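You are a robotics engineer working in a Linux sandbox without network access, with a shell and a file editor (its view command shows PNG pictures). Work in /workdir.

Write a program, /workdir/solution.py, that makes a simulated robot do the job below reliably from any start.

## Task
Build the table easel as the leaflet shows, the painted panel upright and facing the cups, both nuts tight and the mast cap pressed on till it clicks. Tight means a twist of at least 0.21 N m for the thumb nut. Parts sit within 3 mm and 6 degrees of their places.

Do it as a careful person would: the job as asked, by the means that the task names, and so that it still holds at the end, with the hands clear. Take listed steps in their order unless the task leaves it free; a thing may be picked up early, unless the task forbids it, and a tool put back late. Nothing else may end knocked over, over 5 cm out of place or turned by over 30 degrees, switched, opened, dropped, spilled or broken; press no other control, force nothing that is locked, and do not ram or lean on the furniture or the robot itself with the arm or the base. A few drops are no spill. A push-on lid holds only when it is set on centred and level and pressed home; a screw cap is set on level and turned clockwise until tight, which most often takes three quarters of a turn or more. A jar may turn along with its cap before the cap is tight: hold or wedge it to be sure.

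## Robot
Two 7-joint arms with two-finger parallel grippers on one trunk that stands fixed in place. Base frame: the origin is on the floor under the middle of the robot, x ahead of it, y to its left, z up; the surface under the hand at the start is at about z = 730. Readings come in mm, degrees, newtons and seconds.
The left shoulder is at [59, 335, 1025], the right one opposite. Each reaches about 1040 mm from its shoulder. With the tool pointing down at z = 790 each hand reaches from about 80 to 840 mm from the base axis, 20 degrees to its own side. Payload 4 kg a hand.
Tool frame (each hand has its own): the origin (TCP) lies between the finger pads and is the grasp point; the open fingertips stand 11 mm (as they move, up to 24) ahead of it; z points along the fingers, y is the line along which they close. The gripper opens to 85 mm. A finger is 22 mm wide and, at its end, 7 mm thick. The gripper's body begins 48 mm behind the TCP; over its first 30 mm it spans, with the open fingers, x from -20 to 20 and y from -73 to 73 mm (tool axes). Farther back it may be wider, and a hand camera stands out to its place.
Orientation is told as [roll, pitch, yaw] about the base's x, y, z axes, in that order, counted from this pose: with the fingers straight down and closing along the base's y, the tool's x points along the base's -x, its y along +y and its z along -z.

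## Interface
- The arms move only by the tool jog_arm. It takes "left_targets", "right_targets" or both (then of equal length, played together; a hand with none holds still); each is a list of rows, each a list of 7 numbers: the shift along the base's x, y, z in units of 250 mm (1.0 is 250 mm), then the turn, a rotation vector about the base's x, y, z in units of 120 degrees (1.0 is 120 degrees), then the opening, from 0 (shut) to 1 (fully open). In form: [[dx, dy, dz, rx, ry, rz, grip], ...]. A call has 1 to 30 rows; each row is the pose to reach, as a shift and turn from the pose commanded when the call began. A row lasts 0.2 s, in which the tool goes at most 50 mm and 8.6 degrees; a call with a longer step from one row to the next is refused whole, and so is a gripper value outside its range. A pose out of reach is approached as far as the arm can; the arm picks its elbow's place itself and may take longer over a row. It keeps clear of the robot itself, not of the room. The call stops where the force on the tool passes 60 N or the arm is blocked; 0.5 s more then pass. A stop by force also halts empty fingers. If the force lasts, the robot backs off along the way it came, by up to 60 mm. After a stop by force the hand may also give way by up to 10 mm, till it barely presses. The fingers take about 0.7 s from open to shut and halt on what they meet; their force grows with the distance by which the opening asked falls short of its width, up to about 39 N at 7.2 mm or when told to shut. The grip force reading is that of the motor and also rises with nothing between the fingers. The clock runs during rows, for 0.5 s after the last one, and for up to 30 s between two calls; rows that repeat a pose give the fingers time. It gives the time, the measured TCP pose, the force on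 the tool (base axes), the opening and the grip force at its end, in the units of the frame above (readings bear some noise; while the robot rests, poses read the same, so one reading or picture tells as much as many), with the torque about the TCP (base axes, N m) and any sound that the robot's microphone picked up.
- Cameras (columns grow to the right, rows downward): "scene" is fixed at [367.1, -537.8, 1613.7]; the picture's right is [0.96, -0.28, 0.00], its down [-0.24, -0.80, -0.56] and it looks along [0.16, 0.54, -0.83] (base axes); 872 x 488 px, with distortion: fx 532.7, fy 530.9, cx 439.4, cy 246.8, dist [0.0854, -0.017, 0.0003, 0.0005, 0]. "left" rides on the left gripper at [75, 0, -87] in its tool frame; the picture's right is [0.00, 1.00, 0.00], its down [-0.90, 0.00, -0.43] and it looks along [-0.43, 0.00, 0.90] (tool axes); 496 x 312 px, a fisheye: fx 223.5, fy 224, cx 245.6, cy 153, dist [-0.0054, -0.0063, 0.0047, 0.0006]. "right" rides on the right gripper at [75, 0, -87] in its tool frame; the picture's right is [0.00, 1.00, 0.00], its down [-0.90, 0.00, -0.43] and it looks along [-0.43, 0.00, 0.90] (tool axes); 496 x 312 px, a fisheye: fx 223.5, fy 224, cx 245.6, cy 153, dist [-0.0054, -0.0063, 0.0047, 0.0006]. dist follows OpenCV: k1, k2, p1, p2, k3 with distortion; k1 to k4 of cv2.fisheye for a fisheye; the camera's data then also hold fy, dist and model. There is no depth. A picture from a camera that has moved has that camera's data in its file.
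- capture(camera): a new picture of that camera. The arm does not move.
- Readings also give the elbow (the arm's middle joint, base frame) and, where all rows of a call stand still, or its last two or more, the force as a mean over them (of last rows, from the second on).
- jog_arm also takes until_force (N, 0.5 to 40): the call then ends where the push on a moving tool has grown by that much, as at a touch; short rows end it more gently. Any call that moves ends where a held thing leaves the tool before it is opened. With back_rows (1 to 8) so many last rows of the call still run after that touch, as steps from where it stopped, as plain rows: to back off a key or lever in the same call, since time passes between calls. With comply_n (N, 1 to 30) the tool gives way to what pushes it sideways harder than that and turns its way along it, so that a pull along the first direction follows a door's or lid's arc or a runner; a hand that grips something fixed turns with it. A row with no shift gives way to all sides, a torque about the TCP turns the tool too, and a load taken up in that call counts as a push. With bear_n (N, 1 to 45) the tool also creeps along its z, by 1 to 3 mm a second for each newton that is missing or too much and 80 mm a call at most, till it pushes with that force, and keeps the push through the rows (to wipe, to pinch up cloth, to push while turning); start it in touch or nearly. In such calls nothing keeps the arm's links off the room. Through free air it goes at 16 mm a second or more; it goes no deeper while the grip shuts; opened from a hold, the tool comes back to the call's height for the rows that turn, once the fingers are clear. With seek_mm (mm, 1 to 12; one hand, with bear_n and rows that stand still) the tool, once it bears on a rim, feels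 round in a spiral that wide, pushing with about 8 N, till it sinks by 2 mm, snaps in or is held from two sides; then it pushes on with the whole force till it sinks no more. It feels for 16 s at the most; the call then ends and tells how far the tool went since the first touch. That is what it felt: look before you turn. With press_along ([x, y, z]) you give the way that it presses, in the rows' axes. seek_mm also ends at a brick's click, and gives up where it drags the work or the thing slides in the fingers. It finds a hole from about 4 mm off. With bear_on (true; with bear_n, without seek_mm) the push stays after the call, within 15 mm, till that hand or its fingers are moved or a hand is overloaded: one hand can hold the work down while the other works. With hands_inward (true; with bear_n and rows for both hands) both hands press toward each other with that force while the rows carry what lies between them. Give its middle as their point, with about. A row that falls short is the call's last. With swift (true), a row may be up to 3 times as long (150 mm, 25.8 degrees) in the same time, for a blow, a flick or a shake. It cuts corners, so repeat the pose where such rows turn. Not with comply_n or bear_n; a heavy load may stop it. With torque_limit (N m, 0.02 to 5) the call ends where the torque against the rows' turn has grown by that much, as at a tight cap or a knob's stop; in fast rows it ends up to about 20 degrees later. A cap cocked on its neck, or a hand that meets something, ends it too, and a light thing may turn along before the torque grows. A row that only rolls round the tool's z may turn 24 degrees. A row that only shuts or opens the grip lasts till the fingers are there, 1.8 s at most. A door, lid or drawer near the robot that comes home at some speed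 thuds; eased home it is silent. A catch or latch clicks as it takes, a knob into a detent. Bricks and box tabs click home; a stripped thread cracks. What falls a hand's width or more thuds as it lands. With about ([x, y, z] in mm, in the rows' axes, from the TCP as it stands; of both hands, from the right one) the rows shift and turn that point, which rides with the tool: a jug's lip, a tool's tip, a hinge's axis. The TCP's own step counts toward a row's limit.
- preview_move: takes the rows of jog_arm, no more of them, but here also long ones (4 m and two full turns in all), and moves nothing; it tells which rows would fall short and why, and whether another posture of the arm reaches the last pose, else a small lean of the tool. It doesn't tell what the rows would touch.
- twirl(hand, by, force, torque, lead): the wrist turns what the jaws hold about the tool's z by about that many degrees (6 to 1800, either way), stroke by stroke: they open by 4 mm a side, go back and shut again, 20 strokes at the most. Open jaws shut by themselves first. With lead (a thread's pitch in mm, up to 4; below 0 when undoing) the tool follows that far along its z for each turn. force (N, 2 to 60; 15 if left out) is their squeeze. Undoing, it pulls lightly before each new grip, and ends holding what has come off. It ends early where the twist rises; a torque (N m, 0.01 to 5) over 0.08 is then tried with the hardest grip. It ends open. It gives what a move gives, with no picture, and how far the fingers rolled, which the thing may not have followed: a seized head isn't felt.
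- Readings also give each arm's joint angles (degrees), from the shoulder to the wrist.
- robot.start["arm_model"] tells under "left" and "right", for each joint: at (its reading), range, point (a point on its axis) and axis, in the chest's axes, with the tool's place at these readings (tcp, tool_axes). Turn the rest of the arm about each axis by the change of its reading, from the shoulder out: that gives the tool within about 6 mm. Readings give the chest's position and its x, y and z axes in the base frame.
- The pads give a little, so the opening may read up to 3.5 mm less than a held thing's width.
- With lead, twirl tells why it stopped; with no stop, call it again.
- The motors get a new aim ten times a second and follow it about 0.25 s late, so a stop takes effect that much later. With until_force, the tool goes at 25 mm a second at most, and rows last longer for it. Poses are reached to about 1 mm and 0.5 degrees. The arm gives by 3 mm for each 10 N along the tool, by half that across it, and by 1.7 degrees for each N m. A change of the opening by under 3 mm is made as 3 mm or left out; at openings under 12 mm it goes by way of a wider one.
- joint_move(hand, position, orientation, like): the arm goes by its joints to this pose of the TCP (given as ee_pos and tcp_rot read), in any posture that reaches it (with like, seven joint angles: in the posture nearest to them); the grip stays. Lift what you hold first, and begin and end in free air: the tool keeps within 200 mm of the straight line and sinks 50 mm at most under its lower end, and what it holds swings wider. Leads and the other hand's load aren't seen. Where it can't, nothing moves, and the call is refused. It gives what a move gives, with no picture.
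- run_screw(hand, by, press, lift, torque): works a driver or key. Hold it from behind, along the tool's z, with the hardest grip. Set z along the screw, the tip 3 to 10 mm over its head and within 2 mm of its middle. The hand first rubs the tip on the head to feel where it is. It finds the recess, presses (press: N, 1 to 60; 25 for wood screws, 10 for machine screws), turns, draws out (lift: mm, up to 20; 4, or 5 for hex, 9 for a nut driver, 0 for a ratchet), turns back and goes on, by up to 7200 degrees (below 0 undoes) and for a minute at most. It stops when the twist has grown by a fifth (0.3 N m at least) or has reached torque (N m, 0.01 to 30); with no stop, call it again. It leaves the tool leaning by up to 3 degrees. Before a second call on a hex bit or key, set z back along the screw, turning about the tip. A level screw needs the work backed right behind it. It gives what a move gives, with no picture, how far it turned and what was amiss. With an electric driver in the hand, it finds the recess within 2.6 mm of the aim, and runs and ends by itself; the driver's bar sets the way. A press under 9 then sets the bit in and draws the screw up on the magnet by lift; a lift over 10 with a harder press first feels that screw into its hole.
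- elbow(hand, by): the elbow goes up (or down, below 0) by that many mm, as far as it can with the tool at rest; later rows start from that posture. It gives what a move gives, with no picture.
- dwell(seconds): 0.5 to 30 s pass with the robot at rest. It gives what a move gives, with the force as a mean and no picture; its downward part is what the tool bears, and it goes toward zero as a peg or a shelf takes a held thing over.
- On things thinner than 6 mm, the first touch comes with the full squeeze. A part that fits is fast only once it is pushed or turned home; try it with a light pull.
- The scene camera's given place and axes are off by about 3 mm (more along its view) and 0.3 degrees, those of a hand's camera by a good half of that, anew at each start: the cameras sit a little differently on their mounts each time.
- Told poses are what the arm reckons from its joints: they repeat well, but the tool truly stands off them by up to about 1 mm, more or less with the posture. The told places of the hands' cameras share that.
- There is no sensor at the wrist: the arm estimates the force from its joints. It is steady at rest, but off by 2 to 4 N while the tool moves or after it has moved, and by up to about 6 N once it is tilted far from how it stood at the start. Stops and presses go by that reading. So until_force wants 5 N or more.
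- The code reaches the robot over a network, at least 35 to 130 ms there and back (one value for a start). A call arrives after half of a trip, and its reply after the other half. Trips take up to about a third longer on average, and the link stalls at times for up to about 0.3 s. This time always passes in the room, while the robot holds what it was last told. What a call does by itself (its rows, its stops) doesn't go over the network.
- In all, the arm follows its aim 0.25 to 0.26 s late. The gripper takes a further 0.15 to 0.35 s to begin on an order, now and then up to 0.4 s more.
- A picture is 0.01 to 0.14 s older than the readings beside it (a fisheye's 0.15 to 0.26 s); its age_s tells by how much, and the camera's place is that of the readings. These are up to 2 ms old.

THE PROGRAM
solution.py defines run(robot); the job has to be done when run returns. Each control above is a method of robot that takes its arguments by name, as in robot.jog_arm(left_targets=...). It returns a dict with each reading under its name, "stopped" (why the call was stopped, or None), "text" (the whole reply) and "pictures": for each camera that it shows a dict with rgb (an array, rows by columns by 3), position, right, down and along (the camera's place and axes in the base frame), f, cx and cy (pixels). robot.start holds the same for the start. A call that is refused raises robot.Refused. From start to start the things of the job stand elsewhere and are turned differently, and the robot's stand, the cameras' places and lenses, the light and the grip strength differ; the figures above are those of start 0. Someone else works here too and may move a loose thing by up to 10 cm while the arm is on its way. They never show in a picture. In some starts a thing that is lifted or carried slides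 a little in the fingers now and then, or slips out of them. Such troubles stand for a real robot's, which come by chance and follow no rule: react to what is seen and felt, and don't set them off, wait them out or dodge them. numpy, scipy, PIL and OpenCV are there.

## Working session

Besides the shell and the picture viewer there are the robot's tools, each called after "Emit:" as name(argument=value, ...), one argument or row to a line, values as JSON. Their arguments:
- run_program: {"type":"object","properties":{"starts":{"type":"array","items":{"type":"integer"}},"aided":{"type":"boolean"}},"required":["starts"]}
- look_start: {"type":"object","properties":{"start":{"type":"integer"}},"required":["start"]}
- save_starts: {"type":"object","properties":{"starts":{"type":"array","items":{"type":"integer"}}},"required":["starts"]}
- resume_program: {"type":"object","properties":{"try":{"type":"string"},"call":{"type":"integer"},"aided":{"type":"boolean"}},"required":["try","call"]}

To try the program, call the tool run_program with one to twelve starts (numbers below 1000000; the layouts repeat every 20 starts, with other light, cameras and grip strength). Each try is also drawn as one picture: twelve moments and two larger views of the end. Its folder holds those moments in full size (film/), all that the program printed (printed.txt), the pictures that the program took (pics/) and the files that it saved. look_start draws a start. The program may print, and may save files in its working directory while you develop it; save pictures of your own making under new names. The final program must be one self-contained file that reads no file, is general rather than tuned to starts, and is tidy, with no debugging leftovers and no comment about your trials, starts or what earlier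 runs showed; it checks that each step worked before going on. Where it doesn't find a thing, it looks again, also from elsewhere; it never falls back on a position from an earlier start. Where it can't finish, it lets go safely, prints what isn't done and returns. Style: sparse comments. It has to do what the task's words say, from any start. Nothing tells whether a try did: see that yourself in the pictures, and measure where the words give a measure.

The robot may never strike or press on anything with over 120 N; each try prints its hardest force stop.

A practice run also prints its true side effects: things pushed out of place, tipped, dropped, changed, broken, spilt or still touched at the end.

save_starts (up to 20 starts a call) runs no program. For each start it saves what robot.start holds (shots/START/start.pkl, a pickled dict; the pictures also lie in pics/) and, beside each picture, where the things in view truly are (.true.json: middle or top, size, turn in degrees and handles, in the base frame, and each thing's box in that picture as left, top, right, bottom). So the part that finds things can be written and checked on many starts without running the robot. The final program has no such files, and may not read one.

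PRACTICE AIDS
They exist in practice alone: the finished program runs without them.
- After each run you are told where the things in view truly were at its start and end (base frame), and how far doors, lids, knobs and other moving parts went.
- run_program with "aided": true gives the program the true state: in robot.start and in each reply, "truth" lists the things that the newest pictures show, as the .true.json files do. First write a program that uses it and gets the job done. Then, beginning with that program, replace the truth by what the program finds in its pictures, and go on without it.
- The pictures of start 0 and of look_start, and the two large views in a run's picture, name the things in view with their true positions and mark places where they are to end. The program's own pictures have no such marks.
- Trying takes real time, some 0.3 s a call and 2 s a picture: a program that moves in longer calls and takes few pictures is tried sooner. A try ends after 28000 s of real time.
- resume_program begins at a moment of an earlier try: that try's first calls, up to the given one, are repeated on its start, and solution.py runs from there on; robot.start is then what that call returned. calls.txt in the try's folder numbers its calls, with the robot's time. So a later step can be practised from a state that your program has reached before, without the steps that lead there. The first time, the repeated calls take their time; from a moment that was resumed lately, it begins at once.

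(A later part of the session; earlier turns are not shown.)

```bash
cd /workdir && wc -l src/*.py && cat trial.py && cat build.sh
```

```text
   107 src/a_geom.py
   188 src/b_shape.py
    71 src/c_parts.py
   267 src/d_view.py
   300 src/e_find.py
   190 src/f_arm.py
   201 src/g_plan.py
   323 src/h_rig.py
   869 src/i_job.py
  2516 total
G=globals(); exec(open('/workdir/devrun.py').read(), G)
n=_START.get(round(robot.start['left_ee_pos'][0],1))
log('start',n)
#!/bin/bash
# build.sh [final]: joins src/*.py; 'final' strips the lines marked '# dev'
cd /workdir
if [ "$1" = final ]; then cat src/*.py | grep -v '# dev$' | cat -s > tmp/s.py; python - <<'P'
import re
s=''.join(l for f in sorted(__import__('glob').glob('/workdir/src/*.py')) for l in open(f) if not l.rstrip().endswith('# dev'))
open('/workdir/solution.py','w').write(re.sub(r'\n{4,}','\n\n\n',s))
P
else cat src/*.py > solution.py; fi
python -m py_compile solution.py && wc -l solution.py
```

```bash
cd /workdir && sed -n 1,420p src/i_job.py
```

```text
# ---------------------------------------------------------------- building

# The leaflet's steps: a part, and on which side of the easel it goes.
STEPS = [(kind, side) for kind, sides in (
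    ('upright', SIDES), ('peg', SIDES), ('ledge', [0]), ('rail', [0]), ('washer', SIDES), ('nut', SIDES), ('mast', [0]),
    ('peg', [0]), ('panel', [0]), ('clamp', [0]), ('cap', [0]), ('cup', SIDES)) for side in sides]
SEARCH = [np.zeros(3)] + [n * r for r, k in ((.7, 4), (1.4, 6), (2.2, 9)) for n in circle(k)[np.argsort(np.arange(k) % 3, kind='stable')]]
PECKS = (0, .6, -.6, 1.2, -1.2, .3, -.3, .9, -.9, 1.7, -1.7)
# The thread's pitch, the height of a tight nut on its post, and more turning than it takes to get there.
PITCH, SEAT, RUN = 1.2, 172., 2900.
TWIST = .25
# Sharp square fits go in corner first: the corner, the tilt, where it starts beside its place and how far past that it is drawn.
CORNERS = {
    'ledge': ((-10.5, 0, 0), (0, -15, 0), (-2, 2.5, 0), (2, 0, 0)),
    'mast': ((-4.2, 7.7, -21), (-10, -14, 0), (2, -2.5, 0), (-2.5, 1.2, 0)),
    'clamp': ((-7.5, 11.5, 0), (-8, -10, 0), (-1.5, 1.5, 0), (2.5, -1.2, 0)),
}
# How deep that corner is when the tilted part rests on the rim.
DIPS = {'ledge': 5.4, 'mast': 1.8, 'clamp': 2.3}


class Misfit(Exception):
    """A part does not go in, or its place is not to be seen."""


class Site:
    """Where a part first meets its place (entry), where it is let go (handed), where it ends, and what guides it.

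    Over the last `lead` mm before its entry it is already between other parts.
    """

    def __init__(self, kind, entry, final, guides, lead=0., rest=0.):
        self.kind, self.entry, self.final, self.guides, self.lead = kind, entry, final, guides, lead
        self.way = unit(final[:3, 3] - entry[:3, 3])
        self.handed = shifted(final, -self.way * rest)
        self.corner, self.tilt, self.aside, self.past = np.array(CORNERS.get(kind, np.zeros((4, 3)))) @ entry[:3, :3].T
        self.track = [self.before(lead + (12 if rest else 22)), self.before(3), self.before(-16 if kind == 'ledge' else -4), self.handed]
        if kind == 'panel':
            self.track.insert(0, shifted(self.track[0], entry[:3, 0] * -45))

    def before(self, distance, aside=0.):
        # The ledge keeps what tilt its play allows, which spares the arm's reach.
        tilts = ((-100, -85, -18, -10, -6, -3.5), (0, .07, .07, .25, .45, 1)) if self.kind == 'ledge' else ((-3.5, -2), (0, 1))
        T = turned(self.entry, self.tilt * np.interp(distance, *tilts), self.entry[:3, 3] + self.corner)
        return shifted(T, aside - self.way * distance)

    def depth(self, T):
        """How far a part's leading corner has gone in."""
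        return self.way @ (place(T, self.corner @ self.entry[:3, :3]) - self.entry[:3, 3] - self.corner)

    def short(self, thing):
        """How far a held part still has to go."""
        return self.way @ (self.handed[:3, 3] - thing.T[:3, 3])


class Builder(Rig):
    def site(self, kind, side):
        def on(thing, at, depth, R=LEVEL, **more):
            final = thing.T @ pose(at, R)
            return Site(kind, final @ pose(Z * depth), final, [thing], **more)

        def across(height):
            a, b = (place(post.T, Z * height) for post in posts)
            return pose((a + b) / 2, swing(Y, (b - a) * [1, 1, 0]))

        posts = [self.fitted.get(('upright', s)) for s in SIDES]
        post, ledge, rail, mast = (self.fitted.get(key) for key in (('upright', side), ('ledge', 0), ('rail', 0), ('mast', 0)))
        if kind == 'upright':
            return on(self.base, (0, side * POST, 0), 20)
        if kind == 'peg':
            return on(post, (-10, 0, 32), -30, LYING) if side else on(rail, (13, 0, 13.2), -30, LYING.T, rest=14)
        if kind == 'ledge':
            return Site(kind, across(146), across(35.5), posts, 38)
        if kind == 'rail':
            return Site(kind, across(184), across(146), posts)
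        if kind in ('washer', 'nut'):
            return Site(kind, *[pose(place(post.T, Z * z)) for z in (184, 171 if kind == 'washer' else 179)], [post])
        if kind == 'mast':
            return on(rail, (0, 0, 22), 21)
        if kind == 'panel':
            return on(ledge, (-21.5, 0, 10), 10, lead=10)
        if kind == 'clamp':
            return on(mast, (0, 0, 28), 28, lead=9)
        if kind == 'cap':
            return on(mast, (0, 0, 56), 9)
        return on(self.base, (-80, side * 36, -8), 8)

    def loose(self, kind):
        return [t for t in self.things if t.kind == kind and t not in self.fitted.values()]

    # ------------------------------------------------------------ keeping track

    def follow_easel(self, views, guides=()):
        """Brings the easel, and then the parts that are to guide the next one, in line with the pictures. False if it is not there."""
        parts = [self.base, *self.fitted.values()]
        poses, level = [part.T for part in parts], shifted(self.base.T, Z * (MAT + 26 - self.base.T[2, 3]))
        update(self.base, views, self.things, doubt((.7, .7, .3), (.01, .01, .2)), doubt((4., 4., .3), (.01, .01, 2.)), level, parts[1:])
        if not self.shown(parts, views[-1:]):
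            for part, T in zip(parts, poses):
                part.T = T
            return False
        for thing in guides:
            R, step = thing.T[:3, :3], next((k for k, t in self.fitted.items() if t is thing), None)
            if thing.kind == 'upright':
                foot = R @ (-Z * 10 - thing.shape.middle)
                update(thing, views, self.things, doubt((.4, .4, .15), (.3, .3, 1.), R, foot),
                       doubt((.6, .6, .15), (1.2, 1.2, 1.5), R, foot), self.site(*step).final)
            elif thing.kind == 'panel':
                self.follow_lean(thing, views, self.things)
            elif step:
                update(thing, views, self.things, doubt((.8, .8, .25), (.25, .25, .4)), doubt((2.5, 2.5, .4), (.7, .7, 1.)))
        return True

    def shown(self, things, views):
        """False if the pictures should show the things well and do not."""
        shown = due = 0
        for thing in things:
            fit, others = Thing(thing.kind, thing.T), [t for t in self.things if t is not thing]
            refine(fit, views, others, (3, 2, 1.5), doubt(.7, .5))
            shown, due = support(fit, views, others) + (shown, due)
        log('   shown', things[0].kind, round(shown), round(due)) if shown < .5 * due else None  # dev
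        return shown > .44 * due - 15

    def review(self):
        """Looks the easel over from two sides, and finds it again if it has been moved."""
        parts, views = [self.base, *self.fitted.values()], []
        for _ in range(2):
            views += filter(None, [self.vantage(place(self.base.T, [-30, 0, 60]), 300, views)])
        if views and not self.follow_easel(views, parts[1:]):
            others = [t for t in self.things if t not in parts]
            x, y, _ = self.base.middle
            found = landmark(Chart(views, (x - 260, x + 260), (y - 300, y + 300), others, 5.), 'base', others, np.arange(-60, 61, 3.))
            change = found.T @ inv(self.base.T) if found else np.eye(4)
            for part in parts:
                part.T = squared(change @ part.T)
            self.follow_easel(views, parts[1:])
        self.note('review', views, parts)  # dev
        return views

    def follow_lean(self, panel, views, others):
        """Measures how the panel leans on its foot, and where it stands if the pictures show its face."""
        foot, (normal, across, _) = panel.T[:3, 3], panel.T[:3, :3].T
        facing = abs(unit(views[-1].T[:3, 3] - panel.middle) @ normal) > .45
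        near, far = (doubt((d, d * (1 + 2 * facing), .4), (.3, lean, .7), panel.T[:3, :3], foot - panel.middle)
                     for d, lean in ((.7, 1.), (1.5, 5.)))
        jumps = [turned(righted(panel.T), across * a) for a in (-5, -2.5, 0, 2.5, 5)]
        update(panel, views, others, near, far, jumps=jumps + [shifted(panel.T, across * 4 * s) for s in SIDES if facing])

    def face(self, panel):
        """Measures the easel with a picture of the panel's painted side, and gives that picture."""
        side = unit(-panel.T[:3, 0] - Y * .25 * sum(arm.side for arm in self.arms if arm.thing))
        view = self.vantage(panel.middle - Z * 30, 290, side=side)
        return view if view and self.follow_easel([view], [self.fitted['ledge', 0]]) else None

    def watch(self, arm):
        """The hand that holds the panel sees only its edge, so the other one looks how it hangs."""
        panel, R = arm.thing, arm.at[:3, :3]
        view = self.face(panel)
        if view:
            pinch = place(arm.at, Z * 15)
            near, far = (doubt((d, 1., d), (.3, turn, .3), R, pinch - panel.middle) for d, turn in ((1.5, 1.), (4., 7.)))
            jumps = [turned(panel.T, R[:, 1] * a, pinch) for a in (-16, -8, -4, 4, 8, 16)]
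            was = panel.T  # dev
            if update(panel, [view], self.things, near, far, jumps=jumps):
                slide = offset(inv(arm.at) @ panel.T, arm.hold, place(inv(panel.T), pinch)) * [1, 0, 1, 0, 1, 0]
                arm.hold = arm.seat = nudged(arm.hold, slide, Z * 15)
            self.note('watch', [view], [panel, self.fitted['ledge', 0]], offset(panel.T, was, panel.shape.middle).round(1))  # dev
        self.park(self.other(arm))

    def follow_load(self, arm, view, slide=3.):
        """Measures how the part sits in the fingers."""
        thing, R = arm.thing, arm.at[:3, :3]
        pinch = place(arm.at, Z * (tip(arm.plan.grip.width) - 6))
        # The hand's own camera cannot tell how a peg or a washer tilts.
        tilt = 1. if thing.kind in ('peg', 'washer') else 7.
        near = doubt((.5, .2, .5), (.3, .6, .3), R, pinch - thing.middle)
        far = doubt((slide, .2, slide), (.4, tilt, .5), R, pinch - thing.middle)
        jumps = [turned(thing.T, R[:, 1] * a, pinch) for a in (-18, -8, 8, 18) if tilt > 1]
        jumps += [shifted(thing.T, R @ n * 5) for n in (X, -X, Z, -Z) if slide > 1 and thing.kind != 'washer']
        old, hold = arm.glimpse

        def credible(T):
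            stayed, moved = (resemblance(thing.kind, old, old.tool @ hold, view, P) for P in (arm.at @ hold, T))
            log('   slip? %.2f %.2f' % (stayed, moved), offset(T, arm.at @ hold, thing.shape.middle).round(1))  # dev
            return stayed < max(.3, moved)

        slipped = update(thing, [view], self.things, near, far, arm.at @ arm.seat, jumps=jumps, credible=credible)
        arm.hold = inv(arm.at) @ thing.T
        arm.glimpse = view, arm.hold
        if slipped:
            arm.seat = arm.hold

    # ------------------------------------------------------------ taking and letting go

    def confirm(self, thing, view):
        """Makes sure that a thing is still there, and measures its place once more."""
        seen, others = Thing(thing.kind, thing.T), [t for t in self.things if t is not thing]
        tilt = .3 if levelled(thing, others) else 2.
        if thing.kind == 'panel':
            self.follow_lean(seen, [view], others)
        else:
            update(seen, [view], others, doubt((1., 1., .4), (tilt, tilt, 1.5)), doubt((4., 4., .4), (tilt, tilt, 6.)))
        if support(seen, [view], others)[1] > 40 and merit(seen, [view], others) < .33:
            self.note('not there', [view], [thing])  # dev
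            raise Astray
        was = thing.T  # dev
        thing.T = seen.T
        self.note('take', [view], [thing], offset(thing.T, was, thing.shape.middle).round(1))  # dev

    def seize(self, thing, way):
        arm, grip = way.arm, way.grip
        self.use(arm)
        arm.grip = way.gapes[0]
        tool = thing.T @ way.taken
        self.reach(arm, backed(tool), [tool, lifted(arm, thing, tool)])
        self.confirm(thing, self.look(arm))
        if thing.kind == 'panel':
            thing.T = righted(thing.T, .2)
        tool = thing.T @ way.taken
        self.move(arm, backed(tool, 22))
        if self.feel(arm, tool) and gap(arm.at, tool)[0] > 2.5:
            log('   blocked', gap(arm.at, tool), arm.force)  # dev
            self.move(arm, backed(tool))
            raise Astray
        self.jaws(arm, max(grip.width - 4, 0) if thing.kind == 'cup' else 0)
        log('   grip', arm.opening, grip.width, offset(arm.at, tool, np.zeros(3)))  # dev
        if not max(grip.width - 4, arm.grip + 1.5) < arm.opening < grip.width + 2.5:
            self.jaws(arm, way.gapes[0])
            self.move(arm, backed(tool))
            raise Astray
        # The fingers centre a part and square it up, but leave it as it was along the pads.
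        miss = offset(inv(tool) @ arm.at, np.eye(4), np.zeros(3)) * [1, 0, 1, 0, 1, 0]
        arm.thing, arm.plan, arm.hold = thing, way, inv(way.given @ pose(miss[:3], rot(miss[3:])))
        arm.seat, arm.source, arm.glimpse = arm.hold, arm.at @ arm.hold, (self.look(arm), arm.hold)

    def take(self, thing, way):
        arm = way.arm
        self.seize(thing, way)
        if thing.kind == 'panel':
            self.move(arm, freed(thing, arm.aim))
        self.jog({arm: between(arm.aim, lifted(arm, thing, arm.aim), 6 if thing.kind == 'panel' else 16)})

    def let_go(self, arm, then=None):
        thing, arm.thing = arm.thing, None
        thing.views = []
        self.jaws(arm, arm.plan.gapes[1])
        if then:
            then(arm, thing)
        self.jog({arm: between(arm.aim, withdrawn(arm, arm.aim))})

    def escape(self, arm):
        """Opens the hand and backs it out into free air."""
        room, arm.thing = self.room(arm), None
        self.jaws(arm, arm.plan.gapes[1])
        out = -arm.aim[:3, 2]
        ways = [out, unit(out + Z), Z, unit(Z - X), -X]
        way = next((w for w in ways if room.admits(self.balls(arm), [shifted(arm.aim, w * d) for d in (15, 30, 50)], -1)), out)
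        self.feel(arm, arm.within_reach(shifted(arm.aim, way * 50), REACH, 262), 15, 8)

    def set_down(self, arm, final):
        thing = arm.thing
        self.reach(arm, shifted(final, Z * 35) @ inv(arm.hold), [final @ inv(arm.hold)])
        view = self.look(arm)
        self.follow_load(arm, view)
        self.note('stage', [view], [thing])  # dev
        self.bring(arm, shifted(final, Z * 8))
        self.feel(arm, shifted(final, -Z * .5) @ inv(arm.hold), 6, 2)
        thing.T = final
        self.let_go(arm)

    def put_back(self, arm):
        arm.plan.gapes = arm.plan.gapes[::-1]
        self.set_down(arm, arm.source)

    def clutter(self, thing):
        return Solids.join(t.shape.bulk.moved(t.T) for t in self.things if t not in (thing, self.mat))

    def stages(self, thing):
        """Poses on free spots of the mat in which a part may be easier to take, the likelier ones first."""
        spots = place(self.mat.T, grid((-135, 136), (-390, 391), 15, 0.).reshape(-1, 3))
        spots, solids = spots[place(inv(self.base.T), spots)[:, 0] < 0], self.clutter(thing)
        free = np.minimum(solids.distance(spots + Z * 5).min(1), solids.distance(spots + Z * 100).min(1) - 40)
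        spots, free = spots[free > 25], free[free > 25]
        spots = spots[np.argsort(np.abs(spots[:, 1]) / 4 + np.abs(spots[:, 0] - 480) / 3 - np.minimum(free, 70) * 3)]
        rests = [usual_rest(thing.kind)]
        if thing.T[2, :3] @ rests[0][2] < .6:
            rests += [LYING] if thing.kind in ROUND else [rot((X if thing.kind == 'clamp' else Y) * s * 90) for s in SIDES]
        hull, options = spread(thing.shape.hull, 60), []
        for (n, rest), yaw in itertools.product(enumerate(rests), (0, 90, 180, 270)):
            R, chosen = rot(Z * yaw) @ rest, []
            for spot in spots if yaw == 0 or thing.kind not in ROUND or n else ():
                if len(chosen) < 5 and all(norm(spot - p) > 80 for p in chosen):
                    T = pose(spot - R @ thing.shape.middle * [1, 1, 0] - Z * (thing.shape.hull @ R[2]).min(), R)
                    if solids.distance(place(T, hull)).min() > 8:
                        options.append((3 * n + len(chosen), T))
                        chosen.append(spot)
        return [T for _, T in sorted(options, key=lambda option: option[0])]

    def restage(self, thing, track=None):
        """Puts a part down elsewhere, or another way up, so that it can be taken for its place."""
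        if thing.kind == 'panel':
            raise Failed('there is no way to take the panel')
        room = self.room(None, thing)
        stages = [T for T in self.stages(thing) if T[2, :3] @ usual_rest(thing.kind)[2] < .9
                  or not track or plan(self.arms, room, Thing(thing.kind, T), track, 12)]
        # A tilted part that cannot be taken square is taken a little askew.
        up = max(np.vstack([thing.T[:3, :3].T, -thing.T[:3, :3].T]), key=lambda axis: axis[2])
        askew = Thing(thing.kind, turned(thing.T, rotvec(swing(up, Z)) / 2, thing.middle))
        for like, final in itertools.product([thing, askew][:1 + (angle(up, Z) > 8)], stages):
            way = plan(self.arms, room, like, [shifted(final, Z * 35), final], 12)
            if way:
                way.taken = inv(thing.T) @ like.T @ way.taken
                log('restage', thing.kind, describe(way, thing.T, final))  # dev
                self.take(thing, way)
                self.set_down(way.arm, final)
                thing.fallen |= thing.kind == 'peg'
                self.inspect(thing, 1)
                return True
        self.budge(thing, stages)
        thing.fallen = True
        self.recover(thing)
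        return True

    def slides(self, thing):
        """Low, straight ways on which a part gets out onto the open mat, as three shifts each, the best first."""
        room, solids, hull, options = self.room(None, thing), self.clutter(thing), place(thing.T, spread(thing.shape.hull, 90)), []
        for length, way in itertools.product((30, 60, 100, 150, 210), [rot(Z * a) @ self.base.T[:3, 0] for a in range(0, 360, 30)]):
            shift = way * length + Z * (MAT - hull[:, 2].min())
            free = min(solids.distance(hull + shift).min(), solids.distance(hull + shift + Z * 100).min() - 35, 40)
            steps = np.arange(0, length + 1, 5)
            for rise in (3, 14, 30) if free > 15 and ground(hull + shift, [self.mat], .1).min() > MAT - 1 else ():
                if room.admits(np.c_[hull, np.zeros(len(hull))], [pose(Z * rise + way * d) for d in steps], np.minimum(steps / 15 - 2, 1.5)):
                    options.append((length / 10 + rise / 3 - free, [Z * rise, Z * rise + way * length, shift]))
                    break
        return [slide for _, slide in sorted(options, key=lambda option: option[0])]

    def budge(self, thing, stages):
        """Holds a part wherever the fingers fit. One in the open is turned over, one in a tight spot is slid out."""
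        room, options = self.room(None, thing), pinches(thing)
        if options and self.clutter(thing).distance(place(thing.T, thing.shape.hull)).min() > 15 - 99 * (thing.kind in ROUND):
            for final in (shifted(T, Z * 5) for T in stages[:12]):
                way = plan(self.arms, room, thing, [shifted(final, Z * 35), final], 12, options)
                if way:
                    log('budge lift', thing.kind, describe(way, thing.T, final))  # dev
                    self.take(thing, way)
                    return self.set_down(way.arm, final)
        found = options and plan_slide(self.arms, room, thing, self.slides(thing), options)
        if not found:
            raise Failed(f'there is no way to take the {thing.kind}')
        way, path = found
        first = thing.T @ way.taken
        log('budge slide', thing.kind, describe(way, thing.T, thing.T), [T[:3, 3] - first[:3, 3] for T in path])  # dev
        self.seize(thing, way)
        for T in [way.arm.aim @ inv(first) @ T for T in path]:
            self.feel(way.arm, T, 9)
        self.let_go(way.arm)

    # ------------------------------------------------------------ putting together

    def bring(self, arm, T, touching=False):
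        self.move(arm, T @ inv(arm.hold), touching=touching)

    def sight(self, arm, step, views):
        """Measures the held part and its place, with a new picture and the earlier ones that still hold."""
        views.append(self.look(arm))
        old, hold = self.site(*step), arm.hold  # dev
        self.follow_load(arm, views[-1])
        if not self.follow_easel(views, self.site(*step).guides):
            self.note('no easel', views[-1:], [self.base])  # dev
            raise Misfit
        site = self.site(*step)  # dev
        self.note('sight', views[-1:], [arm.thing] + site.guides, 'hold', offset(arm.hold, hold, np.zeros(3)).round(1), 'site', offset(site.entry, old.entry, np.zeros(3)).round(1))  # dev
        return self.site(*step)

    def approach(self, arm, step):
        """Carries the held part to just before its place, looking past it on the way."""
        site, views = self.site(*step), []
        tool, *then = site.track @ inv(arm.hold)
        past = shifted(tool, X * -55 if step[0] == 'ledge' else (tool[:3, 0] @ site.way * site.way - tool[:3, 0]) * 35)
        clear = self.room(arm).admits(self.balls(arm), [past] + between(past, tool, 10), 3)
        if step[0] in ('peg', 'panel') or not clear or arm.stretch(past) > REACH or not self.travel(arm, past, [tool, *then]):
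            self.reach(arm, tool, then)
        if step[0] == 'panel':
            self.watch(arm)
        site = self.sight(arm, step, views)
        if step[0] == 'panel':
            self.bring(arm, shifted(site.track[1], site.entry[:3, 0] * 2))
            site = self.sight(arm, step, views)
            self.feel(arm, shifted(site.before(4), site.entry[:3, 0] * 2) @ inv(arm.hold))
            return site
        self.move(arm, site.track[0] @ inv(arm.hold), site.before(site.lead + 9) @ inv(arm.hold))
        site = self.sight(arm, step, views)
        if site.lead:
            self.feel(arm, site.before(4) @ inv(arm.hold))
        return site

    def insert(self, arm, step):
        """Brings the held part into its place. Where it catches, it is drawn back and tried a little to the side."""
        kind, site = step[0], self.approach(arm, step)
        for attempt, aside in enumerate(SEARCH[:5] if kind in (*CORNERS, 'peg') else SEARCH):
            aside = swing(Z, site.way) @ aside
            if kind == 'peg':
                self.bring(arm, site.before(3, 2 * aside))
                if all(self.probe(arm, site, depth, 2 * aside) for depth in (11, site.depth(site.handed) + 1)):
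                    return
            elif kind in CORNERS:
                if self.angle_in(arm, step, aside) and self.slide_home(arm, self.site(*step), 0.):
                    return
            else:
                bias = site.entry[:3, 0] * -1.2 * (kind == 'panel')
                self.bring(arm, site.before(3, aside + bias))
                caught = self.feel(arm, site.before(-3, aside + bias) @ inv(arm.hold), 7, 1.5)
                log('   caught %.1f' % site.depth(arm.thing.T), arm.force) if caught else None  # dev
                if (not caught or site.short(arm.thing) < 5.5) and self.slide_home(arm, site, aside):
                    return
            self.draw_out(arm, site)
            if attempt % 3 == 1 or kind in (*CORNERS, 'peg'):
                site = self.sight(arm, step, [])
```

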